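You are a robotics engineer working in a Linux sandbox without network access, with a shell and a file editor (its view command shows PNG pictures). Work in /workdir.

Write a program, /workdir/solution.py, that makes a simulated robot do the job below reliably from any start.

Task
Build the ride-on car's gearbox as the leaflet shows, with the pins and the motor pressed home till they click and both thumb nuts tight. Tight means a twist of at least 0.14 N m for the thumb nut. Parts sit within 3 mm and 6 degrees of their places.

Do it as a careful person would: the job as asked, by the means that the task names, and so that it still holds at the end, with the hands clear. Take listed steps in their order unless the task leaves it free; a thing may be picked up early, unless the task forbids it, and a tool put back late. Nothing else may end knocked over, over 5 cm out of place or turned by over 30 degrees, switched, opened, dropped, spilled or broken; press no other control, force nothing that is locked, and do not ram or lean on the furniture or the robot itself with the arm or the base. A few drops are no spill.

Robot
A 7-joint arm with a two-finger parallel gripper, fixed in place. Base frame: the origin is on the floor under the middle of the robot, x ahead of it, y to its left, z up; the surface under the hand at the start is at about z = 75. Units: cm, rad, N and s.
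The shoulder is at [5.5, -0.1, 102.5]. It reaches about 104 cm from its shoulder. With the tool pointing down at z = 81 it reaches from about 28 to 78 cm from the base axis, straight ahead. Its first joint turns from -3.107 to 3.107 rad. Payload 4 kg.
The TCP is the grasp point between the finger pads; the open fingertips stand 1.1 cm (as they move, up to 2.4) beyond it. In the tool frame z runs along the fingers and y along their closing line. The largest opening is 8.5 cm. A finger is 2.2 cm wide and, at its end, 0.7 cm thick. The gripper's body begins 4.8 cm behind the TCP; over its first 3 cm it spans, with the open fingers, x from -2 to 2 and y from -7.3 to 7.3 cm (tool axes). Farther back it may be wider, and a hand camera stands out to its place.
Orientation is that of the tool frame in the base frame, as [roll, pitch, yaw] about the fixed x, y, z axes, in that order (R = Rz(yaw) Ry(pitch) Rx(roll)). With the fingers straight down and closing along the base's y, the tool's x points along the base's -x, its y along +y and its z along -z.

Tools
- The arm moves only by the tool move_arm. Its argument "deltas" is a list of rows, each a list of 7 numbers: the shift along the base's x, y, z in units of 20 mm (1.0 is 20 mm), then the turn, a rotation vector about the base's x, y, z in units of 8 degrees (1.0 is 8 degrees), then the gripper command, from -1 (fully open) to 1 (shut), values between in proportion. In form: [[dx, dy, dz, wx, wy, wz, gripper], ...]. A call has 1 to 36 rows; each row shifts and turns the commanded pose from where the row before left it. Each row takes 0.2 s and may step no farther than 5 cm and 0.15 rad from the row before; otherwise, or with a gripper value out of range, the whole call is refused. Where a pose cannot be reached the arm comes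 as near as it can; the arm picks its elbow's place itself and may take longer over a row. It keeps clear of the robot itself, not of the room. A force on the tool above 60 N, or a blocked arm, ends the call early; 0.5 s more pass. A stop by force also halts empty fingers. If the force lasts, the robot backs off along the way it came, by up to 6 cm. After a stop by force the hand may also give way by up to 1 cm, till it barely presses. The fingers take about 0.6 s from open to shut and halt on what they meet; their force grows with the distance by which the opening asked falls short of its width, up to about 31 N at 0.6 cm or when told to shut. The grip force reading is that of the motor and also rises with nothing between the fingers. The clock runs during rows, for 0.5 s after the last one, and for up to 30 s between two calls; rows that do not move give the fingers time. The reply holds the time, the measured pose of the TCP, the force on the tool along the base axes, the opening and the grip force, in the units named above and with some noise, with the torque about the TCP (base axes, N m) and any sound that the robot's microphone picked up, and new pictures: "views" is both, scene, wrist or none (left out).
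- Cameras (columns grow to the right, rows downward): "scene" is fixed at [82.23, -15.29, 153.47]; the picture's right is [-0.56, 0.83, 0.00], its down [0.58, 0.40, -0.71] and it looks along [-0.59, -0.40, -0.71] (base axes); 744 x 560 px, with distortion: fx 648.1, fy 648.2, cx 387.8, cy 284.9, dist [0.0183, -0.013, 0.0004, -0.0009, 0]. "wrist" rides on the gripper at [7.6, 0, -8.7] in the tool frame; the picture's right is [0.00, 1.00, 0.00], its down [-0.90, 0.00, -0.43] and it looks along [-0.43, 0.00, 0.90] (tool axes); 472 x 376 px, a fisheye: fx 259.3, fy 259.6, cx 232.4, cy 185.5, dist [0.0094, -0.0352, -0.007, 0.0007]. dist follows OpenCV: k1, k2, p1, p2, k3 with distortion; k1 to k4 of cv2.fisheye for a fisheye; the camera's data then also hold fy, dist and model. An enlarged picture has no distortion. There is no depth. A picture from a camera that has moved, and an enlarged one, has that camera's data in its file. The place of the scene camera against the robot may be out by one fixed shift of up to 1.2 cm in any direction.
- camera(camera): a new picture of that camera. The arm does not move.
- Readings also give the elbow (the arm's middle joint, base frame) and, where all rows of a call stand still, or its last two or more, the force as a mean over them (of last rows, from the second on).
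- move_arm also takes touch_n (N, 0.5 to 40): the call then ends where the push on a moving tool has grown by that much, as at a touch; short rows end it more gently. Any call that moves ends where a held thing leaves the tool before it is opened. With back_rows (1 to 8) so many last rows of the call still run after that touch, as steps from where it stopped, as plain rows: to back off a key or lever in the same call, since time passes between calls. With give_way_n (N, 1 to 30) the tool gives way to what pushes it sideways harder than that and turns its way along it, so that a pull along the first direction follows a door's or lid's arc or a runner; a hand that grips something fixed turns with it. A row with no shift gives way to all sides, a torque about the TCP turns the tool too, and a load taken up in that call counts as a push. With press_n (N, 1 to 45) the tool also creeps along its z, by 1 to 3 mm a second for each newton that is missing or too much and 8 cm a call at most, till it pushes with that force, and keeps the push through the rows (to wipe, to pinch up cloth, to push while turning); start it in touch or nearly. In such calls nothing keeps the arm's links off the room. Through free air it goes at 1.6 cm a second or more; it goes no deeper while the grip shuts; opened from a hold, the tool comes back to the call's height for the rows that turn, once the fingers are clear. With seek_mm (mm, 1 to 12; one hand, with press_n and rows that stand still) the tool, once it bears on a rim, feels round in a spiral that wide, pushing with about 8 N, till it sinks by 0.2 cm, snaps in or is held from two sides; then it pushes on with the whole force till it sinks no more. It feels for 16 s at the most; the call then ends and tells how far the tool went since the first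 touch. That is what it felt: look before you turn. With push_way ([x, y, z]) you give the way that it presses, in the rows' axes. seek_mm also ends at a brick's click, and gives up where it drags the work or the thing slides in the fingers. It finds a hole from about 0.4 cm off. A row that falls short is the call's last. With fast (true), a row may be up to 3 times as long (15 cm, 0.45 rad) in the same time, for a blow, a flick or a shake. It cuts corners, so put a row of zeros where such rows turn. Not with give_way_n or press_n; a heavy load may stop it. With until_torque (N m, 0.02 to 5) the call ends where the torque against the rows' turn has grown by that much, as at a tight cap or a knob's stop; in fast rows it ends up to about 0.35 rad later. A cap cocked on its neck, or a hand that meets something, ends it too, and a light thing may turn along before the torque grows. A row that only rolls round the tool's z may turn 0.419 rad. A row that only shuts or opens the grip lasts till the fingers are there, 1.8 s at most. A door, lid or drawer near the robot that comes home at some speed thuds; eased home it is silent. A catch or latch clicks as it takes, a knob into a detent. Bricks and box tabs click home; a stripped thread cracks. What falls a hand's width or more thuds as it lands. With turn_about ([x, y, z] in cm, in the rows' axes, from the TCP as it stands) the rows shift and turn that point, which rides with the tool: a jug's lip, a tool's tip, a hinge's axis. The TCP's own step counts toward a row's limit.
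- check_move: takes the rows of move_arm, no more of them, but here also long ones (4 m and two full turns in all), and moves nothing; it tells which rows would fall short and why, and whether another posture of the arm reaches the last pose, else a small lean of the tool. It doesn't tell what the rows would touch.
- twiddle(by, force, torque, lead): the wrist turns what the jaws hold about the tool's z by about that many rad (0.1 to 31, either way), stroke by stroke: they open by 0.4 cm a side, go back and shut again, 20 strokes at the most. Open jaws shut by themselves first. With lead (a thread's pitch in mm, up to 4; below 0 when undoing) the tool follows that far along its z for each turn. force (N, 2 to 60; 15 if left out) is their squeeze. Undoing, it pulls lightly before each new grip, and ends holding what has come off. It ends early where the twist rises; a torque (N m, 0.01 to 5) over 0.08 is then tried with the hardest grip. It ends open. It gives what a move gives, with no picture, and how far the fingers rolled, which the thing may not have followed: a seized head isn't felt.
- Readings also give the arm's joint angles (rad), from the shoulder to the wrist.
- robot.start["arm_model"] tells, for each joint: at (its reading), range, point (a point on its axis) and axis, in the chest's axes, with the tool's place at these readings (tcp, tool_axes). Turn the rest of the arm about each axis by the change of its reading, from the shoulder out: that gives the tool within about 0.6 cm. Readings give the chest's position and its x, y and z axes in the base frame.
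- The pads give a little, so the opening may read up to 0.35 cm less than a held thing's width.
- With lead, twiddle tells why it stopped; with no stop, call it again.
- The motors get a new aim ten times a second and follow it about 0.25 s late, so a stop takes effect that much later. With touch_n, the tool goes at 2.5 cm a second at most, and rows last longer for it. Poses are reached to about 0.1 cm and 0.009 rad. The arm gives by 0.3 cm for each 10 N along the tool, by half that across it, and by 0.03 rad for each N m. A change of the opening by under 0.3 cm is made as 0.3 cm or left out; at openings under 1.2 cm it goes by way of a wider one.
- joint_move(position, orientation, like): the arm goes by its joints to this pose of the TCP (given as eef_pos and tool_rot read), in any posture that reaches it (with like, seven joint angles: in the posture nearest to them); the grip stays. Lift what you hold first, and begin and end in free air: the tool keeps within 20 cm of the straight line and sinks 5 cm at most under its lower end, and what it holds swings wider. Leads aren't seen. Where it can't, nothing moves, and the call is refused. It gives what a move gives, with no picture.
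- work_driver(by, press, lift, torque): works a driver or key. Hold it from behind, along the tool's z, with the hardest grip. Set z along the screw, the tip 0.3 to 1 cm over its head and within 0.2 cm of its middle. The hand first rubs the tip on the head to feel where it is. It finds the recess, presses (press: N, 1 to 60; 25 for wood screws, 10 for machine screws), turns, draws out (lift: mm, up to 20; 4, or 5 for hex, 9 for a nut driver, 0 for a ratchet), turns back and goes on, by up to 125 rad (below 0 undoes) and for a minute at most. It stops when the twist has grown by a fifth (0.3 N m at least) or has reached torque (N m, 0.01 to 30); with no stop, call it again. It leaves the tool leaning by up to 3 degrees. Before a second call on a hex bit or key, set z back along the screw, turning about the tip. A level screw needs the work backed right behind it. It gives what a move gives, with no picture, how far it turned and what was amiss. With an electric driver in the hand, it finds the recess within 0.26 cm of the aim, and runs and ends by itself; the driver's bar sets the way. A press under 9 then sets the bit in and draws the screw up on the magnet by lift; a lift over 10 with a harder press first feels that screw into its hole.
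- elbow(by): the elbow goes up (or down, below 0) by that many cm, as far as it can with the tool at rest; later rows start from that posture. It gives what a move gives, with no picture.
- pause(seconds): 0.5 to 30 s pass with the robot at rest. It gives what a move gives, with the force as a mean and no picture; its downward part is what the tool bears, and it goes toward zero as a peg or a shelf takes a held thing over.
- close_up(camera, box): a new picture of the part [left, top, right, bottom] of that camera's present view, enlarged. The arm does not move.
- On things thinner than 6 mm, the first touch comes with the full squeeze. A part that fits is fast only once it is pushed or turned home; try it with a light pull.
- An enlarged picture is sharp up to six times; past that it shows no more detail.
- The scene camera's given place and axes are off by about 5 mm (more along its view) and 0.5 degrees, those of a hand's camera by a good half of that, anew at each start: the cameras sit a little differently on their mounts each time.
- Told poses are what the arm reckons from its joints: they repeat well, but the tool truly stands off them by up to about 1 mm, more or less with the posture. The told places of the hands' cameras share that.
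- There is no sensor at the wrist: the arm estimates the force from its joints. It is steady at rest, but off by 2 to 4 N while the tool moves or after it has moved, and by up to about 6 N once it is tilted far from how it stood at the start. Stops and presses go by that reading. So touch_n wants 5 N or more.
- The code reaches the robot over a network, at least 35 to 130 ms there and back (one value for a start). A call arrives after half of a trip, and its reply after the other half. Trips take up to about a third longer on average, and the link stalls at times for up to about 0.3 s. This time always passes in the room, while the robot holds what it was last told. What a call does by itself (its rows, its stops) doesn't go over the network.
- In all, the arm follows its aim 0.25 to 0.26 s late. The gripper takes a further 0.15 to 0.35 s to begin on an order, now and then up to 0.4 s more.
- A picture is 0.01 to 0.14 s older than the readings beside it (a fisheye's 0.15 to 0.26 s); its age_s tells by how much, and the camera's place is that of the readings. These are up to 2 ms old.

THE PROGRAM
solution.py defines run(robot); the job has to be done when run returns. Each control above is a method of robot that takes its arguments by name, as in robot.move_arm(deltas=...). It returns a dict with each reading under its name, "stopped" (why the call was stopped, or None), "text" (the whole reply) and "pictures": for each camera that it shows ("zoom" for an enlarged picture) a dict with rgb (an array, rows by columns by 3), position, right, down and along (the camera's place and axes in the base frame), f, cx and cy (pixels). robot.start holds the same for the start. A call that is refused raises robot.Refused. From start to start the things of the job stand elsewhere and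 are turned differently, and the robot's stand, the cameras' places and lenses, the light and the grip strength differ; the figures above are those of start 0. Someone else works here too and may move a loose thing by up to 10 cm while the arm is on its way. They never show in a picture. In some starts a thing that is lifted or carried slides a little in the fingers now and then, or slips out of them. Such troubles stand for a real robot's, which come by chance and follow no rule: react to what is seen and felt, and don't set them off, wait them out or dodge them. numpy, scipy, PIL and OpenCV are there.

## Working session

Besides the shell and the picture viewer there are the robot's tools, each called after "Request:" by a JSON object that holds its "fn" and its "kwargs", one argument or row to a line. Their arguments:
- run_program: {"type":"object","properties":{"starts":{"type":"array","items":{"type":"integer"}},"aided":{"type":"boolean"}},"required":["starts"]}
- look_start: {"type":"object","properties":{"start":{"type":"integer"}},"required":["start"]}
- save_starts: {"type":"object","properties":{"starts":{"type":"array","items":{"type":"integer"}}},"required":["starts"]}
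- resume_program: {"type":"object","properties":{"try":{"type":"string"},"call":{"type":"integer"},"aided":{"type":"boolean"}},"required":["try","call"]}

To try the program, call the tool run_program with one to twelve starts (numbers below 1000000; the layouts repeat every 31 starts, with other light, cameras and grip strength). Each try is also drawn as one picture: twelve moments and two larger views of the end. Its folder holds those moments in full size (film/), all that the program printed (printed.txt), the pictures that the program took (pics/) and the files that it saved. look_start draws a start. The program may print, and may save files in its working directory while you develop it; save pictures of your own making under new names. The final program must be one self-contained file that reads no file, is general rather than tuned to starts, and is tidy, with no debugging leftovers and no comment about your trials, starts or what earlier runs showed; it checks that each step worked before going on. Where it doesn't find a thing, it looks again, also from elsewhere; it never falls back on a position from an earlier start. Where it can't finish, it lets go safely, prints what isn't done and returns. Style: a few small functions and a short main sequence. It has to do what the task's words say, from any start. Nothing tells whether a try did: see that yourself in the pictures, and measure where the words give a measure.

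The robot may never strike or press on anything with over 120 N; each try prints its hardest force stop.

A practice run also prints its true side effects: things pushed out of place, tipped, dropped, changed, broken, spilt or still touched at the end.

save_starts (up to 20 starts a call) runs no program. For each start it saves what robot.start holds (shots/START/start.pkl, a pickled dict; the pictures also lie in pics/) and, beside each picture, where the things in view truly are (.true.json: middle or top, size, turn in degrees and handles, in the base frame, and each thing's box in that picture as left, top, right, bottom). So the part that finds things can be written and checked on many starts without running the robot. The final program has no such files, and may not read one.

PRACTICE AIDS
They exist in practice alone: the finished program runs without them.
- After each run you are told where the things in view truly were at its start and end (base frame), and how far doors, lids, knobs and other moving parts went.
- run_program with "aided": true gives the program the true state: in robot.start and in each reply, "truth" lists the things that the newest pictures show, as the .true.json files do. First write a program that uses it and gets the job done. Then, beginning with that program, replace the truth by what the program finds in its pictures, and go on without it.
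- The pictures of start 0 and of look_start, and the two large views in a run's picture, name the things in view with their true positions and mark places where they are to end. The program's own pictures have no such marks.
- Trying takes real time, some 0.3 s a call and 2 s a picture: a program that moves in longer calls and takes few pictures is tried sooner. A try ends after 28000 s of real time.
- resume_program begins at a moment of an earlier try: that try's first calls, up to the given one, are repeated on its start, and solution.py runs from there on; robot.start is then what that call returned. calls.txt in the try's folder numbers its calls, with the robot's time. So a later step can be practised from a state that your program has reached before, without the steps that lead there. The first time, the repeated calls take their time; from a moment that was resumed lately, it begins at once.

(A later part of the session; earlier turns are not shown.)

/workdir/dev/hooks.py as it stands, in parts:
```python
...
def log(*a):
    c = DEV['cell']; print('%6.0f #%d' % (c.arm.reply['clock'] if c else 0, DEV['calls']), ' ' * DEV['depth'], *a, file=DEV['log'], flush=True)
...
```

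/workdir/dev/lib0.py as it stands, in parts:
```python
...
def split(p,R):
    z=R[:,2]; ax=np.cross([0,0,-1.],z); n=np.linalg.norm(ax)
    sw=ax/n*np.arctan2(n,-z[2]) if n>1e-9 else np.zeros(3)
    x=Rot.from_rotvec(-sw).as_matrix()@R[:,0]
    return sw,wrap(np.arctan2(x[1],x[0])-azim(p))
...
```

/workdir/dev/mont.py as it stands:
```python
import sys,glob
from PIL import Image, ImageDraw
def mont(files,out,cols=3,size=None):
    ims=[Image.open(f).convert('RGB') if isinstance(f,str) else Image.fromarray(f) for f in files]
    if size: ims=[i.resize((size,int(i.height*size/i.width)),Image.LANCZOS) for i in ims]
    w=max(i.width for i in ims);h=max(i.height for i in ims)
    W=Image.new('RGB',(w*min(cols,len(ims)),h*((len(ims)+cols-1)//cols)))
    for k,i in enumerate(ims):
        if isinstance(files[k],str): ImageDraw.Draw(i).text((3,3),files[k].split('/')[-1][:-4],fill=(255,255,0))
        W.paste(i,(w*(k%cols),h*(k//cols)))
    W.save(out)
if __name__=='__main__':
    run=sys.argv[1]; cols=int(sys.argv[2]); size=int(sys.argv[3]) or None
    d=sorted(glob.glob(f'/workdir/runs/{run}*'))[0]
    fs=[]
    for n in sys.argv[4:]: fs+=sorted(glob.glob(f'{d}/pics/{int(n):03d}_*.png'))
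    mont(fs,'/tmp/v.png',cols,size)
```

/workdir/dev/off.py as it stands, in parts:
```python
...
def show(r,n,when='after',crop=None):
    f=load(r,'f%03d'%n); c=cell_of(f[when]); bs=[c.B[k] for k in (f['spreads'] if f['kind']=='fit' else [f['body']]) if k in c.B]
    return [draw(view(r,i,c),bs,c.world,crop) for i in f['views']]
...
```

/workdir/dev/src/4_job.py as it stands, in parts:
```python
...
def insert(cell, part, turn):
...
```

```bash
cd /workdir; cat > dev/lg.sh <<'E'
#!/bin/bash
# lg.sh run 'regex' [from] [to] : filtered log
f=$(ls -d /workdir/runs/$1*| head -1)/log.txt
sed -n "${3:-1},${4:-\$}p" $f | grep -E "${2:-.}" | sed -E 's/^ +//; s/  +/ /g; s/, /,/g' | cut -c1-${W:-190}
E
chmod +x dev/lg.sh; W=600 dev/lg.sh 016 'survey|end,'; dev/lg.sh 016 '=====|inspect|push|check|SETB|drag|gap|!|pick|choose' | head -120
```

```text
52 #21 survey output gear [27.87,12.17,-0.2] t2.2 y-177.1 ERR@21 [0.0,-0.0,-0.2] tilt 2/0; blue gear [-1.52,-10.47,-0.35] t4.6 y-131.6 ERR@21 [0.1,-0.1,-0.4] tilt 5/0; orange gear [32.4,-2.32,-0.65] t7.3 y178.0 ERR@21 [-0.0,0.1,-0.7] tilt 7/0; green gear [14.96,11.83,0.02] t2.0 y172.8 ERR@21 [-0.0,0.1,0.0] tilt 2/0; cover [-15.31,13.82,-0.03] t1.1 y171.3 ERR@21 [0.0,0.0,-0.0] tilt 1/0; thumb nut 1 [-31.93,-2.14,1.47] t175.1 y-116.9 ERR@21 [0.0,0.1,0.2] tilt 175/0; thumb nut 2 [-2.69,8.56,1.53] t170.2 y-114.6 ERR@21 [0.0,0.0,0.3] tilt 170/0; motor [19.82,-6.94,-0.0] t8.8 y-46.1 ERR@21 [0.3,-0.3
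1149 #554 end,real 2197 s TODO ['green gear','cover','thumb nut 1','thumb nut 2','motor']
0 #1 ! out of reach,approached as far as the arm can: row 1
52 #21 ===== pin 1
91 #25 inspect True pin 1 [-16.1,-6.23,5.17] t179.9 y-24.8 ERR@25 [-0.0,0.0,-0.0] tilt 180/0
91 #25 choose_grasp SETBACK the hand cannot get at it
91 #25 pick SETBACK the hand cannot get at it
91 #25 attempt SETBACK the hand cannot get at it
105 #33 inspect True pin 1 [-16.11,-6.23,5.18] t179.8 y-69.2 ERR@33 [0.0,0.0,-0.0] tilt 180/0
105 #33 choose_grasp SETBACK the hand cannot get at it
105 #33 pick SETBACK the hand cannot get at it
105 #33 attempt SETBACK the hand cannot get at it
118 #41 inspect True pin 1 [-16.11,-6.2,5.14] t179.8 y-60.8 ERR@41 [-0.0,-0.0,-0.1] tilt 180/0
118 #41 choose_grasp SETBACK the hand cannot get at it
118 #41 pick SETBACK the hand cannot get at it
118 #41 attempt SETBACK the hand cannot get at it
132 #49 inspect True pin 1 [-16.09,-6.22,5.22] t179.9 y-58.1 ERR@49 [-0.0,0.0,0.0] tilt 180/0
132 #49 choose_grasp SETBACK the hand cannot get at it
132 #49 pick SETBACK the hand cannot get at it
132 #49 attempt SETBACK the hand cannot get at it
146 #57 inspect True pin 1 [-16.09,-6.21,5.17] t179.8 y-45.3 ERR@57 [-0.0,-0.0,-0.0] tilt 180/0
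146 #57 choose_grasp SETBACK the hand cannot get at it
146 #57 pick SETBACK the hand cannot get at it
146 #57 attempt SETBACK the hand cannot get at it
160 #65 inspect True pin 1 [-16.11,-6.22,5.17] t179.7 y-90.8 ERR@65 [0.0,0.0,-0.0] tilt 180/0
160 #65 choose_grasp SETBACK the hand cannot get at it
160 #65 pick SETBACK the hand cannot get at it
160 #65 attempt SETBACK the hand cannot get at it
174 #73 inspect True pin 1 [-16.09,-6.24,-0.03] t0.2 y125.3 ERR@73 [-0.0,0.0,-0.0] tilt 0/0
174 #73 choose_grasp pin 1 cost 0.03 lean 0 slant 0 w 0.5 at [-0.0,0.0,5.89] twist 42
191 #78 pick w 0.47 hand [0.01,-0.0,6.04] ax [0.0,0.0,-1.0]
198 #84 measure_gap hand [-0.01,-0.02,6.04] ax [0.001,0.003,-1.0] ERR@84 [0.0,0.0,-0.1] tilt 0/0
224 #107 push 0.17 of 0.30 off [0.04,-0.08] lag 0.87 F [-1.3,3.0,11.9]
226 #110 dragging True
239 #122 ! heard: snap
240 #122 push 0.99 of 1.20 off [0.03,-0.08] lag 0.61 F [-0.1,3.1,7.6] CLICK
244 #127 check [-4.71,0.01,0.24] t0.3 y151.4 left -0.06 off [0.01,-0.01] ERR@127 [-0.0,-0.0,-0.0] tilt 0/1
244 #127 ===== pin 2
252 #131 inspect True pin 2 [-19.55,-6.18,5.14] t179.8 y18.9 ERR@131 [-0.0,0.0,-0.0] tilt 180/0
252 #131 choose_grasp SETBACK the hand cannot get at it
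252 #131 pick SETBACK the hand cannot get at it
252 #131 attempt SETBACK the hand cannot get at it
266 #139 inspect True pin 2 [-19.57,-6.16,-0.03] t0.1 y-139.5 ERR@139 [-0.0,0.0,0.0] tilt 0/0
266 #139 choose_grasp pin 2 cost 0.03 lean 0 slant 0 w 0.5 at [-0.0,0.0,5.89] twist 32
282 #144 pick w 0.47 hand [0.0,-0.0,5.98] ax [0.0,0.0,-1.0]
292 #150 measure_gap hand [0.02,0.01,6.07] ax [-0.007,0.012,-1.0] ERR@150 [0.0,0.1,-0.1] tilt 1/0
316 #172 push 0.34 of 0.30 off [0.02,-0.05] lag 0.18 F [0.8,2.9,2.5]
323 #180 ! heard: snap
324 #180 push 0.99 of 1.20 off [0.04,-0.05] lag 0.57 F [-0.7,3.6,8.7] CLICK
331 #185 check [-0.74,1.05,0.22] t0.6 y101.5 left -0.08 off [0.0,0.01] ERR@185 [-0.1,0.0,-0.1] tilt 1/1
331 #185 ===== pin 3
339 #189 inspect True pin 3 [-22.9,-6.18,5.12] t179.8 y43.8 ERR@189 [-0.0,-0.0,-0.0] tilt 180/0
339 #189 choose_grasp SETBACK the hand cannot get at it
339 #189 pick SETBACK the hand cannot get at it
339 #189 attempt SETBACK the hand cannot get at it
353 #197 inspect True pin 3 [-22.92,-6.18,5.11] t179.9 y-45.9 ERR@197 [0.0,0.0,-0.0] tilt 180/0
353 #197 choose_grasp SETBACK the hand cannot get at it
353 #197 pick SETBACK the hand cannot get at it
353 #197 attempt SETBACK the hand cannot get at it
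366 #205 inspect True pin 3 [-22.91,-6.19,5.1] t179.8 y-69.1 ERR@205 [-0.0,0.0,-0.1] tilt 180/0
366 #205 choose_grasp SETBACK the hand cannot get at it
366 #205 pick SETBACK the hand cannot get at it
366 #205 attempt SETBACK the hand cannot get at it
380 #213 inspect True pin 3 [-22.91,-6.17,-0.04] t0.1 y-110.6 ERR@213 [-0.0,-0.0,0.0] tilt 0/0
380 #213 choose_grasp pin 3 cost 0.03 lean 0 slant 0 w 0.5 at [-0.0,0.0,5.89] twist 36
400 #218 pick w 0.47 hand [0.08,-0.0,6.01] ax [0.0,0.0,-1.0]
408 #224 measure_gap hand [0.09,-0.0,6.07] ax [-0.001,0.004,-1.0] ERR@224 [-0.1,0.0,-0.0] tilt 1/0
427 #241 push 0.43 of 0.30 off [-0.05,-0.01] lag 0.09 F [1.9,2.8,-0.2]
442 #256 ! heard: snap
443 #256 push 1.93 of 2.15 off [0.05,-0.11] lag 0.53 F [1.1,2.7,8.3] CLICK
448 #261 check [1.75,-0.67,0.24] t0.5 y96.4 left -0.06 off [0.05,-0.04] ERR@261 [-0.0,-0.0,-0.0] tilt 1/1
448 #261 ===== pin 4
456 #265 inspect True pin 4 [-26.39,-6.14,5.07] t179.8 y-4.0 ERR@265 [0.0,0.0,-0.1] tilt 180/0
456 #265 choose_grasp SETBACK the hand cannot get at it
456 #265 pick SETBACK the hand cannot get at it
456 #265 attempt SETBACK the hand cannot get at it
469 #273 inspect True pin 4 [-26.38,-6.12,-0.06] t0.1 y-99.3 ERR@273 [0.0,-0.0,-0.0] tilt 0/0
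469 #273 choose_grasp pin 4 cost 0.03 lean 0 slant 0 w 0.5 at [-0.0,0.0,5.89] twist -2
488 #278 pick w 0.47 hand [-0.04,-0.0,6.01] ax [-0.0,0.0,-1.0]
495 #284 measure_gap hand [-0.02,-0.02,6.04] ax [-0.001,0.003,-1.0] ERR@284 [0.0,-0.0,-0.0] tilt 1/0
518 #304 push 0.32 of 0.30 off [-0.03,-0.01] lag 0.07 F [-1.4,2.4,-1.6]
541 #327 ! heard: snap
542 #327 push 2.86 of 3.08 off [0.01,-0.08] lag 0.52 F [1.5,3.9,7.8] CLICK
546 #332 check [4.36,0.46,0.25] t0.1 y15.4 left -0.05 off [-0.02,0.01] ERR@332 [0.0,-0.0,-0.0] tilt 0/0
546 #332 ===== output gear
555 #336 inspect True output gear [27.9,12.12,-0.07] t0.1 y-75.0 ERR@336 [-0.0,0.0,-0.0] tilt 0/0
555 #336 choose_grasp output gear cost 0.45 lean 0 slant 0 w 2.1 at [0.0,0.0,3.36] twist -4
573 #341 pick w 2.07 hand [-0.26,-0.0,3.36] ax [-0.0,0.0,-1.0]
581 #347 measure_gap hand [-0.23,-0.01,3.33] ax [0.0,-0.005,-1.0] ERR@347 [-0.0,-0.0,-0.1] tilt 0/0
601 #364 push 0.44 of 0.30 off [0.05,0.05] lag 0.03 F [0.9,1.3,-1.1]
616 #376 push 4.30 of 4.35 off [0.0,-0.03] lag 0.43 F [-1.7,3.2,7.3]
621 #381 check [-4.68,0.0,1.12] t0.1 y166.9 left -0.01 off [-0.04,0.01] ERR@381 [0.0,-0.0,-0.0] tilt 0/0
621 #381 ===== blue gear
628 #385 inspect True blue gear [-1.54,-10.63,-0.0] t0.1 y-87.4 ERR@385 [-0.0,0.0,0.1] tilt 0/0
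628 #385 choose_grasp blue gear cost 2.58 lean 24 slant 24 w 1.3 at [0.09,-0.16,4.52] twist -9
669 #390 pick w 1.23 hand [1.48,-0.0,4.27] ax [-0.407,0.0,-0.914]
675 #396 measure_gap hand [1.48,-0.03,4.28] ax [-0.402,0.007,-0.916] ERR@396 [-0.0,-0.0,-0.0] tilt 0/1
689 #407 push 0.38 of 0.30 off [0.01,-0.04] lag -0.03 F [-1.6,1.3,-1.1]
704 #419 push 4.24 of 4.35 off [0.01,-0.04] lag 0.49 F [-1.7,4.6,9.7]
708 #424 check [-0.7,1.04,1.18] t0.1 y80.8 left 0.05 off [-0.02,0.03] ERR@424 [-0.1,-0.0,0.0] tilt 0/0
708 #424 ===== orange gear
717 #428 inspect True orange gear [32.13,-2.08,-0.08] t0.1 y-80.8 ERR@428 [-0.0,0.0,-0.0] tilt 0/0
717 #428 choose_grasp orange gear cost 2.27 lean 18 slant 18 w 1.3 at [0.02,0.07,4.53] twist -4
754 #433 pick w 1.23 hand [1.18,-0.0,4.36] ax [-0.309,0.0,-0.951]
762 #439 measure_gap hand [1.18,0.02,4.3] ax [-0.314,0.0,-0.949] ERR@439 [-0.0,-0.0,0.0] tilt 1/1
781 #455 push 0.39 of 0.30 off [0.01,0.0] lag 0.08 F [0.4,2.4,-1.0]
795 #467 push 3.35 of 3.40 off [0.02,-0.09] lag 0.43 F [-1.2,4.1,9.0]
800 #472 check [1.83,-0.72,2.11] t0.1 y-131.1 left 0.01 off [-0.01,0.03] ERR@472 [0.0,-0.0,-0.0] tilt 0/0
800 #472 ===== green gear
810 #476 inspect True green gear [14.81,11.32,-0.12] t14.7 y85.2 ERR@476 [0.0,0.2,-0.1] tilt 15/0
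810 #476 choose_grasp green gear cost 1.47 lean 6 slant 14 w 1.3 at [-0.06,-0.24,4.38] twist 62
834 #480 pick SETBACK the fingers missed it
834 #480 attempt SETBACK the fingers missed it
850 #488 inspect True green gear [14.59,11.05,-0.13] t16.0 y82.0 ERR@488 [0.0,0.3,-0.1] tilt 16/0
850 #488 choose_grasp green gear cost 0.80 lean 0 slant 16 w 1.3 at [-0.0,-0.0,4.29] twist 41
868 #491 pick SETBACK the fingers met something
868 #491 attempt SETBACK the fingers met something
883 #499 inspect True green gear [14.56,11.46,-0.11] t0.1 y-66.7 ERR@499 [-0.0,0.0,-0.1] tilt 0/0
883 #499 choose_grasp green gear cost 1.51 lean 18 slant 18 w 1.3 at [-0.08,-0.08,3.05] twist -50
921 #502 pick SETBACK the fingers met something
921 #502 attempt SETBACK the fingers met something
937 #510 inspect True green gear [14.43,11.32,-0.11] t0.1 y-67.0 ERR@510 [0.0,-0.1,-0.1] tilt 0/0
```

```bash
cd /workdir && python3 - <<'E'
import os,glob,re
d='runs/016_start14'
T={int(l.split()[0]):float(l.split()[1]) for l in open(d+'/calls.txt') if l[0].isdigit()}
v=[(int(f[-8:-4]),os.path.getmtime(f)) for f in sorted(glob.glob(d+'/v*.pkl'))]
print(len(v))
print([(b[0],b[0]-a[0],round(b[1]-a[1],1),round(T[b[0]]-T[a[0]],1)) for a,b in zip(v,v[1:]) if b[0]<30 or 70<b[0]<135 or 330<b[0]<430])
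E
dev/lg.sh 016 '.' | awk '/===== green/{p=1} p' | head -40 | cut -c1-170; uptime
```

```text
119
[(4, 2, 15.7, 13.2), (6, 2, 6.2, 5.8), (9, 3, 9.2, 10.1), (11, 2, 5.6, 5.6), (13, 2, 6.0, 5.1), (15, 2, 3.5, 3.3), (17, 2, 4.3, 3.5), (19, 2, 4.2, 3.4), (20, 1, 1.3, 0.2), (21, 1, 1.1, 0.2), (23, 2, 68.2, 36.0), (25, 2, 3.4, 2.7), (71, 6, 15.8, 11.2), (73, 2, 4.4, 2.6), (75, 2, 15.1, 9.7), (80, 5, 18.5, 11.4), (81, 1, 1.8, 0.3), (83, 2, 8.1, 3.0), (84, 1, 2.2, 0.2), (109, 25, 94.1, 28.0), (110, 1, 1.9, 0.2), (126, 16, 57.0, 17.8), (127, 1, 2.0, 0.2), (129, 2, 6.4, 4.6), (131, 2, 3.4, 2.6), (331, 47, 170.7, 50.8), (332, 1, 1.9, 0.2), (334, 2, 7.4, 6.1), (336, 2, 3.7, 2.6), (338, 2, 16.9, 10.5), (343, 5, 19.9, 12.3), (344, 1, 1.8, 0.2), (346, 2, 5.2, 2.6), (347, 1, 1.8, 0.2), (380, 33, 85.5, 39.6), (381, 1, 2.0, 0.2), (383, 2, 6.3, 4.8), (385, 2, 3.3, 2.7), (387, 2, 59.2, 33.4), (392, 5, 18.4, 11.0), (393, 1, 1.8, 0.2), (395, 2, 5.0, 2.2), (396, 1, 1.8, 0.1), (423, 27, 64.6, 33.1), (424, 1, 1.9, 0.2), (426, 2, 8.0, 6.2), (428, 2, 4.2, 2.6)]
800 #472 ===== green gear
810 #476 search135 green gear [474,476] score 0.93 [14.81,11.3,-0.15] t15.4 y85.3 3.4s
810 #476 fit136 [474,476] green gear d[0.0,-0.02,0.03] r2.2 a[1.0,0.85]
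810 #476 inspect True green gear [14.81,11.32,-0.12] t14.7 y85.2 ERR@476 [0.0,0.2,-0.1] tilt 15/0
810 #476 choose_grasp green gear cost 1.47 lean 6 slant 14 w 1.3 at [-0.06,-0.24,4.38] twist 62
828 #478 fit137 [478] green gear d[-0.08,-0.02,0.0] r0.0 a[0.59]
834 #480 pick SETBACK the fingers missed it
834 #480 attempt SETBACK the fingers missed it
850 #488 search138 green gear [486,488] score 0.91 [14.61,11.04,-0.13] t16.1 y83.5 3.4s
850 #488 fit139 [486,488] green gear d[0.02,-0.01,-0.0] r2.4 a[0.93,0.86]
850 #488 inspect True green gear [14.59,11.05,-0.13] t16.0 y82.0 ERR@488 [0.0,0.3,-0.1] tilt 16/0
850 #488 choose_grasp green gear cost 0.80 lean 0 slant 16 w 1.3 at [-0.0,-0.0,4.29] twist 41
865 #490 fit140 [490] green gear d[-0.09,-0.03,0.0] r0.1 a[0.61]
868 #491 pick SETBACK the fingers met something
868 #491 attempt SETBACK the fingers met something
883 #499 search141 green gear [497,499] score 0.89 [14.57,11.46,-0.19] t0.4 y-173.7 3.5s
883 #499 fit142 [497,499] green gear d[-0.01,-0.01,0.0] r0.7 a[0.95,0.85]
883 #499 fit143 [497,499] green gear d[-0.01,0.0,0.08] r0.0 a[0.95,0.86]
883 #499 inspect True green gear [14.56,11.46,-0.11] t0.1 y-66.7 ERR@499 [-0.0,0.0,-0.1] tilt 0/0
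883 #499 choose_grasp green gear cost 1.51 lean 18 slant 18 w 1.3 at [-0.08,-0.08,3.05] twist -50
918 #501 fit144 [501] green gear d[0.07,0.09,0.02] r0.2 a[0.76]
921 #502 pick SETBACK the fingers met something
921 #502 attempt SETBACK the fingers met something
937 #510 search145 green gear [508,510] score 0.99 [14.44,11.37,-0.12] t1.6 y-100.2 3.5s
937 #510 fit146 [508,510] green gear d[0.02,0.01,0.02] r0.9 a[1.07,0.93]
937 #510 fit147 [508,510] green gear d[0.01,-0.02,-0.01] r0.0 a[1.06,0.93]
937 #510 inspect True green gear [14.43,11.32,-0.11] t0.1 y-67.0 ERR@510 [0.0,-0.1,-0.1] tilt 0/0
937 #510 choose_grasp green gear cost 1.51 lean 18 slant 18 w 1.3 at [-0.08,-0.08,3.05] twist -54
972 #512 fit148 [512] green gear d[0.03,0.05,0.02] r0.2 a[0.82]
975 #513 pick SETBACK the fingers met something
975 #513 attempt SETBACK the fingers met something
990 #521 search149 green gear [519,521] score 0.92 [14.41,11.32,-0.1] t1.1 y-54.9 3.3s
990 #521 fit150 [519,521] green gear d[-0.0,-0.0,0.02] r0.2 a[0.98,0.87]
990 #521 fit151 [519,521] green gear d[0.0,-0.01,0.01] r0.0 a[0.96,0.87]
990 #521 inspect True green gear [14.44,11.29,-0.07] t0.1 y-67.6 ERR@521 [0.0,-0.0,-0.0] tilt 0/0
990 #521 choose_grasp green gear cost 1.51 lean 18 slant 18 w 1.3 at [-0.1,-0.06,3.05] twist -64
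1026 #523 fit152 [523] green gear d[0.06,0.02,0.01] r0.1 a[0.85]
1029 #524 pick SETBACK the fingers met something
1029 #524 attempt SETBACK the fingers met something
1044 #532 search153 green gear [530,532] score 0.97 [14.43,11.33,-0.15] t1.7 y-100.7 3.0s
 02:58:22 up  4:43,  0 users,  load average: 0.02, 0.22, 0.20
```

```bash
cd /workdir && grep -E "#(7[4-8]|33[7-9]|34[01]|47[7-9]|48[0-1]|49[01]|50[0-2]) " runs/016_start14/raw.txt | cut -c1-190; python3 - <<'E'
import sys; sys.path.insert(0,'dev')
from off import *
r='016_start14'; ims=show(r,136,crop=3)+show(r,137,crop=3)+show(r,147,crop=3)+show(r,148,crop=3)
mont(ims,'/tmp/v.png',3,472)
E
```

```text
   183 #74 move_arm 14 [47.99, -39.47, 86.39] F [0.1, 3.3, -2.2] w 1.77 q [-1.0, 0.8, -0.4, 1.3, 0.3, 1.1, 0.5] []
   187 #76 move_arm 15 [47.97, -39.47, 82.4] F [-1.7, 1.9, -0.3] w 1.77 q [-1.0, 0.9, -0.4, 1.3, 0.3, 1.0, 0.5] []
   189 #77 move_arm 3 [47.98, -39.42, 82.41] F [-0.1, 2.5, -0.5] w 0.47 q [-1.0, 0.9, -0.4, 1.3, 0.3, 1.0, 0.5] []
   191 #78 move_arm 6 [47.94, -39.48, 85.42] F [0.1, 0.9, -2.1] w 0.47 q [-1.0, 0.8, -0.4, 1.3, 0.3, 1.1, 0.5] []
   566 #337 move_arm 11 [3.87, -57.88, 83.78] F [2.5, 1.4, 0.5] w 3.4 q [-1.6, 0.8, -0.0, 1.3, 0.0, 1.0, -0.1] []
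   570 #339 move_arm 15 [3.89, -57.87, 79.81] F [0.2, 2.2, -2.2] w 3.4 q [-1.6, 0.9, -0.0, 1.3, 0.0, 0.9, -0.1] []
   571 #340 move_arm 3 [3.91, -57.85, 79.74] F [1.3, 3.7, 0.1] w 2.07 q [-1.6, 0.9, -0.0, 1.3, 0.0, 0.9, -0.1] []
   573 #341 move_arm 6 [3.88, -57.87, 82.82] F [-0.6, 3.1, -4.1] w 2.07 q [-1.6, 0.8, -0.0, 1.3, 0.0, 1.0, -0.1] []
   828 #477 move_arm 19 [16.19, -59.05, 84.47] F [-0.9, 2.0, -2.1] w 2.64 q [-1.7, 1.1, -0.6, 0.8, 0.4, 1.5, 0.9] []
   832 #479 move_arm 15 [16.51, -58.17, 80.6] F [0.7, 2.0, -0.8] w 2.64 q [-1.7, 1.1, -0.6, 0.9, 0.4, 1.4, 0.9] []
   834 #480 move_arm 3 [16.55, -58.36, 81.25] F [0.4, 2.2, 8.7] w 0.0 q [-1.7, 1.1, -0.6, 0.9, 0.4, 1.4, 0.9] []
   835 #481 move_arm 2 [16.55, -58.14, 81.26] F [0.1, 4.0, 0.5] w 0.0 q [-1.7, 1.1, -0.6, 0.9, 0.4, 1.4, 0.9] []
   868 #491 move_arm 15 [16.91, -58.14, 80.48] F [-0.6, 0.9, -0.6] w 2.6 q [-1.6, 1.2, -0.5, 0.8, 0.4, 1.5, 0.5] []
   918 #500 move_arm 18 [16.19, -58.26, 83.15] F [0.2, 0.4, -1.2] w 2.6 q [-1.6, 1.0, -0.2, 0.9, -0.1, 1.4, -0.9] []
   921 #502 move_arm 15 [16.75, -57.73, 80.59] F [0.0, 2.2, -1.1] w 2.6 q [-1.6, 1.1, -0.2, 1.0, -0.0, 1.3, -0.9] ["stopped in row 12: the force on the tool changed by as much as was asked; 
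```

View /tmp/v.png

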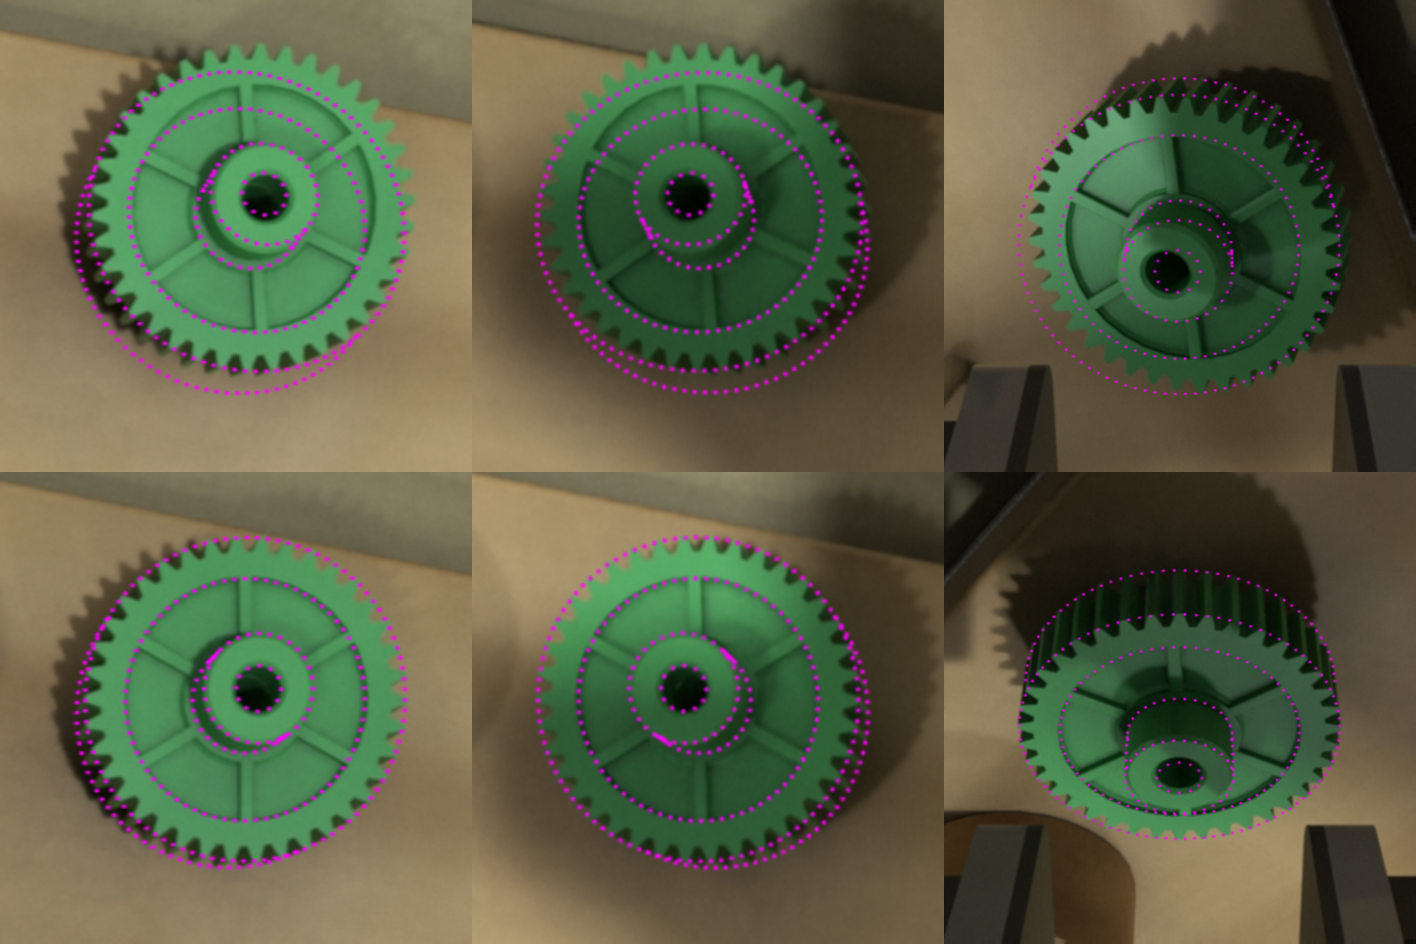

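```bash
cd /workdir; wc -l dev/src/*.py; cat dev/src/1_models.py
```

```text
  295 dev/src/1_models.py
  281 dev/src/2_vision.py
  202 dev/src/3_arm.py
  576 dev/src/4_job.py
 1354 total
"""Builds the ride-on car's gearbox: four pins, four gears, cover, two thumb nuts, motor.

Each thing is modelled as a few rounded prisms. That one model gives the edges to match in
the pictures, tells what hides what, and keeps the hand clear of it.
Units are cm, rad and N. Poses are 4x4 matrices, in the base frame unless said otherwise.
"""
from collections import namedtuple
from functools import lru_cache

import cv2
import numpy as np
from numpy.lib.stride_tricks import sliding_window_view
from numpy.linalg import inv, norm
from scipy.spatial.transform import Rotation


class Setback(Exception):
    """A step did not work out."""


# ---------------------------------------------------------------- poses

X, Y, Z = np.eye(3)


def pose(position=(0, 0, 0), turn=(0, 0, 0)):
    """Poses from positions and rotation vectors."""
    position, turn = np.broadcast_arrays(np.asarray(position, float), np.asarray(turn, float))
    poses = np.tile(np.eye(4), position.shape[:-1] + (1, 1))
    rotations = Rotation.from_rotvec(turn.reshape(-1, 3).copy()).as_matrix()
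    poses[..., :3, :3] = rotations.reshape(position.shape + (3,))
    poses[..., :3, 3] = position
    return poses


def about(axis, angles):
    return pose(turn=np.multiply.outer(angles, axis))


def apply(poses, points):
    return points @ np.swapaxes(poses[..., :3, :3], -1, -2) + poses[..., None, :3, 3]


def point(poses, local):
    return poses[..., :3, :3] @ np.asarray(local, float) + poses[..., :3, 3]


def difference(start, end):
    """The shift and the rotation vector that lead from one pose to another."""
    turn = Rotation.from_matrix(end[:3, :3] @ start[:3, :3].T).as_rotvec()
    return np.r_[end[:3, 3] - start[:3, 3], turn]


def nudged(start, step):
    """The pose shifted by step[:3] and turned about its own origin by step[3:]."""
    end = pose(turn=step[3:]) @ start
    end[:3, 3] = start[:3, 3] + step[:3]
    return end


def raised(poses, height):
    return pose(np.multiply.outer(height, Z)) @ poses


def tilt(poses):
    """The angle between a pose's z and the upright."""
    return np.arccos(np.clip(poses[..., 2, 2], -1, 1))


def swing(start, end):
    """The rotation vector of the shortest turn between two unit vectors."""
    axis = np.cross(start, end)
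    sine = norm(axis, axis=-1, keepdims=True)
    return axis / (sine + 1e-12) * np.arctan2(sine, np.sum(start * end, -1, keepdims=True))


def grid(*axes):
    return np.stack(np.meshgrid(*axes, indexing='ij'), -1).reshape(-1, len(axes))


def circle(count):
    return np.arange(count) * 2 * np.pi / count


DOWN = about(X, np.pi)


# ---------------------------------------------------------------- shapes

# A rectangle grown by a radius, standing from low to high. Its edges name the lines that
# show in pictures: top, bottom, sides, inner top. Painted ones have the shape's colour.
Prism = namedtuple('Prism', 'x y half_x half_y radius low high wall edges painted')
# Where the pads may close on a part, and from which headings round its axis.
Handle = namedtuple('Handle', 'x y width low high headings cost', defaults=(circle(24), 0))
# Log red/green, log blue/green and log brightness, less those of the board's wood.
Colour = namedtuple('Colour', 'mean spread')


def rod(radius, low, high, edges='', at=(0, 0), wall=999, painted=True):
    return Prism(*at, 0, 0, radius, low, high, wall, edges, painted)


def block(half_x, half_y, low, high, edges='', at=(0, 0), radius=0, wall=999, painted=True):
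    return Prism(*at, half_x - radius, half_y - radius, radius, low, high, wall, edges, painted)


def ring(radius, height, at=(0, 0)):
    return rod(radius, height, height, 't', at)


def outline(prism, height, spacing, inset=0):
    """Points round a prism at some height, each followed by its tangent."""
    radius, half = prism.radius - inset, np.array([prism.half_x, prism.half_y])
    count = 4 * max(3, round(np.pi / 2 * radius / spacing)) if radius else 0
    normals = np.exp(2j * np.pi * (np.arange(count) + .5) / max(count, 1))[:, None].view(float)
    pieces = [np.c_[np.sign(normals) * half + radius * normals, normals[:, ::-1] * [-1, 1]]]
    for along in np.eye(2)[half > 0]:
        steps = np.linspace(-1, 1, int(2 * half @ along / spacing) + 2)[:, None] * half * along
        for side in (-1, 1):
            pieces.append(np.c_[steps + side * (half + radius) * along[::-1], 0 * steps + along])
    flat = np.concatenate(pieces)
    return np.insert(flat + [prism.x, prism.y, 0, 0], [2, 4], [height, 0], axis=1)


def flanks(prism, eye, spacing):
    """Points and tangents of the two upright lines that bound a prism as seen from the eye."""
    centre, half = np.array([prism.x, prism.y]), np.array([prism.half_x, prism.half_y])
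    heights = np.arange(prism.low + spacing / 2, prism.high, spacing)[:, None]
    lines = []
    for side in (-1, 1):
        corner = centre
        for _ in range(2):
            way = eye[:2] - corner
            angle = np.arctan2(way[1], way[0]) + side * np.arccos(min(1, prism.radius / norm(way)))
            normal = np.array([np.cos(angle), np.sin(angle)])
            corner = centre + np.sign(normal) * half
        lines.append(np.r_[corner + prism.radius * normal, 0, Z] + heights * np.r_[Z, 0, 0, 0])
    return np.concatenate(lines)


class Shape:
    """The model of a thing. Grain is the size of the cells in which it is searched for."""

    def __init__(self, prisms, grain=.3, colour=None, handles=(), symmetric=True):
        self.prisms, self.grain, self.colour = prisms, grain, colour
        self.handles, self.symmetric = handles, symmetric
        solids = [p for p in prisms if p.high > p.low]
        self.table = np.array([p[:8] for p in solids]).T
        self.rims = np.concatenate([np.zeros((0, 6))] + [
            outline(p, height, 1.5 * grain, inset) for p in prisms for key, height, inset in
            (('t', p.high, 0), ('b', p.low, 0), ('i', p.high, p.wall)) if key in p.edges])
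        self.hulls = [(p.painted, self._skin(p, p.high - p.low)) for p in solids]
        self.hull = np.concatenate([hull for _, hull in self.hulls])
        self.skin = np.concatenate([self._skin(p, self._spacing(p)) for p in solids])
        self.centre = (self.hull.min(0) + self.hull.max(0)) / 2
        self.radius = norm(self.hull - self.centre, axis=1).max()

    @staticmethod
    def _spacing(prism):
        return max(.6, (min(prism.half_x, prism.half_y) + prism.radius) * .6)

    def _skin(self, prism, rise):
        heights = np.linspace(prism.low, prism.high, round((prism.high - prism.low) / rise + .49) + 1)
        return np.concatenate([outline(prism, z, self._spacing(prism))[:, :3] for z in heights])

    def edges(self, eye):
        """Points and tangents of the lines to be expected from the eye, hidden ones too."""
        sides = [flanks(p, eye, 1.5 * self.grain) for p in self.prisms if 's' in p.edges]
        return np.concatenate([self.rims] + sides)

    def _section(self, x, y):
        """Signed distances from the prisms' outlines, for x and y taken from their middles."""
        half_x, half_y, radius = self.table[2:5]
        x, y = abs(x) - half_x, abs(y) - half_y
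        return np.hypot(np.maximum(x, 0), np.maximum(y, 0)) + np.minimum(np.maximum(x, y), 0) - radius

    def distance(self, points):
        """The signed distance of points from the shape."""
        x, y, z = np.moveaxis(points, -1, 0)[..., None]
        low, high, wall = self.table[5:]
        across = self._section(x - self.table[0], y - self.table[1])
        across, along = np.maximum(across, -across - wall), np.maximum(low - z, z - high)
        outside = np.hypot(np.maximum(across, 0), np.maximum(along, 0))
        return (outside + np.minimum(np.maximum(across, along), 0)).min(-1)

    def hides(self, points, eye, skin=.015):
        """Which of the points the shape hides from the eye."""
        length = norm(eye - points, axis=1)[:, None]
        dx, dy, dz = ((eye - points) / length + 1e-9).T[..., None]
        x, y, z = points.T[..., None]
        middle_x, middle_y, half_x, half_y, _, low, high, wall = self.table
        x, y = x - middle_x, y - middle_y
        levels = np.array([low + skin - z, high - skin - z]) / dz
        enter, leave = np.maximum(levels.min(0), 0), np.minimum(levels.max(0), length - 3)
        nearest = [((i * half_x - x) * dx + (j * half_y - y) * dy) / (dx * dx + dy * dy)
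                   for i, j in ((0, 0), (1, 1), (1, -1), (-1, 1), (-1, -1))]
        steps = np.clip([enter, leave, *nearest], enter, leave)
        gaps = self._section(x + steps * dx, y + steps * dy)
        return ((enter < leave) & (gaps.min(0) < -skin) & (gaps.max(0) > skin - wall)).any(1)


def fingertip(opening):
    """How far the fingertips stand beyond the TCP."""
    return np.sqrt(5.712 ** 2 - (opening / 2 - .49) ** 2) - 3.27


@lru_cache(maxsize=None)
def hand_shape(opening):
    tip, half = fingertip(opening), opening / 2
    fingers = [prism for side in (-1, 1) for prism in (
        block(1.1, .35, tip - 3.75, tip, at=(0, side * (half + .35))),
        block(.8, .3, tip - 3.75, tip - .6, at=(0, side * (half + 1))),
        block(1.6, 1.4, -3, tip - 3.75, at=(0, side * (half + 1.4))))]
    return Shape(fingers + [
        block(2, min(half + 4.6, 7.3), -4.8, -3, wall=3.6), block(2, 7, -7.8, -4.8),
        rod(3.8, -17, -7.8), block(1.5, 1.5, -11.5, -8.5, at=(8.2, 0)),
        block(1.4, 2.5, -12.5, -8, at=(-5.1, 0)), block(3.6, 4.5, -17, -14, at=(3.6, 0)),
        rod(4.7, -37, -17)])


def gear_shape(teeth, pinion, wheel, hub, top, colour):
    """A gear of module 1 mm: its pinion below, the wheel, and the hub on top."""
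    pitch, (low, high) = teeth / 20, wheel
    prisms = [rod(pitch + .08, low, high, 'tb'), ring(pitch - .42, high), rod(hub, high, top, 'tbs'),
              ring(.27, top), ring(.27, 0)] + ([rod(pinion / 20 + .08, 0, low, 'bs')] if pinion else [])
    handles = [Handle(0, 0, 2 * hub, high, top), Handle(0, 0, 2 * pitch + .2, low, high, cost=3)]
    return Shape(prisms, .03 * pitch + .03, colour, handles)


# The board, the case and the leaflet have their z = 0 on the board, and x toward the motor.
BOARD_Z, BOARD_THICKNESS = 76.4, 1.4
BOSSES = [(-4.7, 0, 1.2), (-.74, 1.061, 1.2), (1.8, -.717, 2.15), (4.337, .466, 3.08)]
STUDS = [(-1.6, -3.1), (2.4, 3.1)]
RACK = [(x, -6.2) for x in (-16.1, -19.5, -22.9, -26.3)]
MOTOR_AXIS = (6.701, .05)
WOOD = (.17, -.36, 4.8)

BOARD = Shape([block(33, 14, -BOARD_THICKNESS, 0, 't'), block(90, 60, -30, -BOARD_THICKNESS)])
FITTINGS = Shape(
    [block(6.2, 1.15, 0, 1.35, 't', (-21.2, -6.2)), rod(1.9, 0, 2.8, 'ts', (8.8, 10))]
    + [rod(.25, 0, 1.5, at=(x, y)) for x in (16.3, 26.3) for y in (-7, 7)]
    + [block(1.05, .55, 0, 1, at=(x, y)) for x in (-4.2, 0, 4.2) for y in (-5, 5)]
    + [block(.55, 1.05, 0, 1, at=(x, 0)) for x in (-9.57, 9.57)])
LEAFLET = Shape([block(21, 15.1, -8, 0, 't', (0, 15.1))], grain=.4)
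CASE = Shape(
    [block(9, 4.4, 0, 2.13, 'tbi', radius=3.06, wall=.31), block(8.8, 4.2, 0, .3, radius=2.9)]
    + [prism for x, y, top in BOSSES for prism in (
        rod(.51, .3, top - .14, 'ts', (x, y)), ring(.262, top - .14, (x, y)))]
    + [prism for at in STUDS for prism in (
        rod(.465, .3, 5.55, 'ts', at), rod(.24, 5.55, 7.02, 's', at), ring(.155, 7.1, at))],
    .12, Colour((-.2, .39, -.3), (.09, .12, 1)), symmetric=False)
COVER = Shape(
    [block(9, 4.4, 0, 3.62, 'tbs', radius=3.06), block(2.5, .55, 3.62, 4.85, 'tbs', (-.5, 0)),
     rod(1.69, 3.62, 4.62, 'tbsi', MOTOR_AXIS, wall=.254), ring(.71, 3.77, MOTOR_AXIS),
     rod(1.5, 3.62, 3.96, 'tb', (-5.5, 0))] + [ring(.28, 3.62, at) for at in STUDS],
    .15, Colour((-.12, .19, .2), (.06, .07, .8)),
    [Handle(-.5, 0, 1.2, 3.62, 4.85, circle(2)), Handle(-.5, 0, 5, 3.62, 4.85, circle(2) + np.pi / 2, 1.5),
     Handle(*MOTOR_AXIS, 3.38, 3.62, 4.62, cost=3)], symmetric=False)
PIN = Shape([rod(.25, .1, 5.1, 'tbs'), ring(.15, 5.2), ring(.15, 0)], .06,
            handles=[Handle(0, 0, .5, 3.5, 5.2)])
NUT = Shape([rod(1.08, .3, 1.3, 'tbs'), rod(.7, 0, .3, 'bs'), ring(.28, 1.3), ring(.28, 0)], .05,
            Colour((.8, .18, -.5), (.3, .2, 1.2)), [Handle(0, 0, 2.16, .3, 1.3)])
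MOTOR = Shape(
    [rod(.55, 0, .8, 'tbs', painted=False), rod(.12, .8, 1.6, painted=False),
     rod(.55, 1.6, 1.9, painted=False), rod(1.385, 1.9, 5.85, 'tbs', painted=False),
     rod(1.385, 5.85, 6.35, 'ts'), rod(.41, 6.35, 6.7, 't', painted=False)],
    .09, Colour((-.2, .42, -1.2), (.14, .2, .6)), [Handle(0, 0, 2.77, 3.6, 6.3)])
GEARS = {
    'output gear': gear_shape(68, 0, (0, .8), 1.05, 2.0, Colour((-.15, .29, .5), (.07, .09, .6))),
    'blue gear': gear_shape(50, 14, (.9, 1.7), .65, 2.6, Colour((-.6, .8, -.2), (.2, .25, 1.2))),
    'orange gear': gear_shape(44, 12, (.9, 1.7), .65, 2.6, Colour((.4, -.44, -.1), (.12, .22, 1.2))),
    'green gear': gear_shape(38, 12, (.9, 1.7), .65, 2.4, Colour((-.8, -.2, -.3), (.25, .25, 1.2)))}


class Body:
    """A thing in the room. Its pose is None till it is found, and in the tool frame while held."""

    def __init__(self, name, shape, seat=None, place=None):
        self.name, self.shape, self.seat, self.pose = name, shape, seat, place
        self.held = False

    def frame(self, tool):
        return tool if self.held else np.eye(4)

    def where(self, tool):
        return self.frame(tool) @ self.pose

    @property
    def centre(self):
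        return point(self.pose, self.shape.centre)

    def distance(self, points):
        return self.shape.distance(apply(inv(self.pose), points))
```

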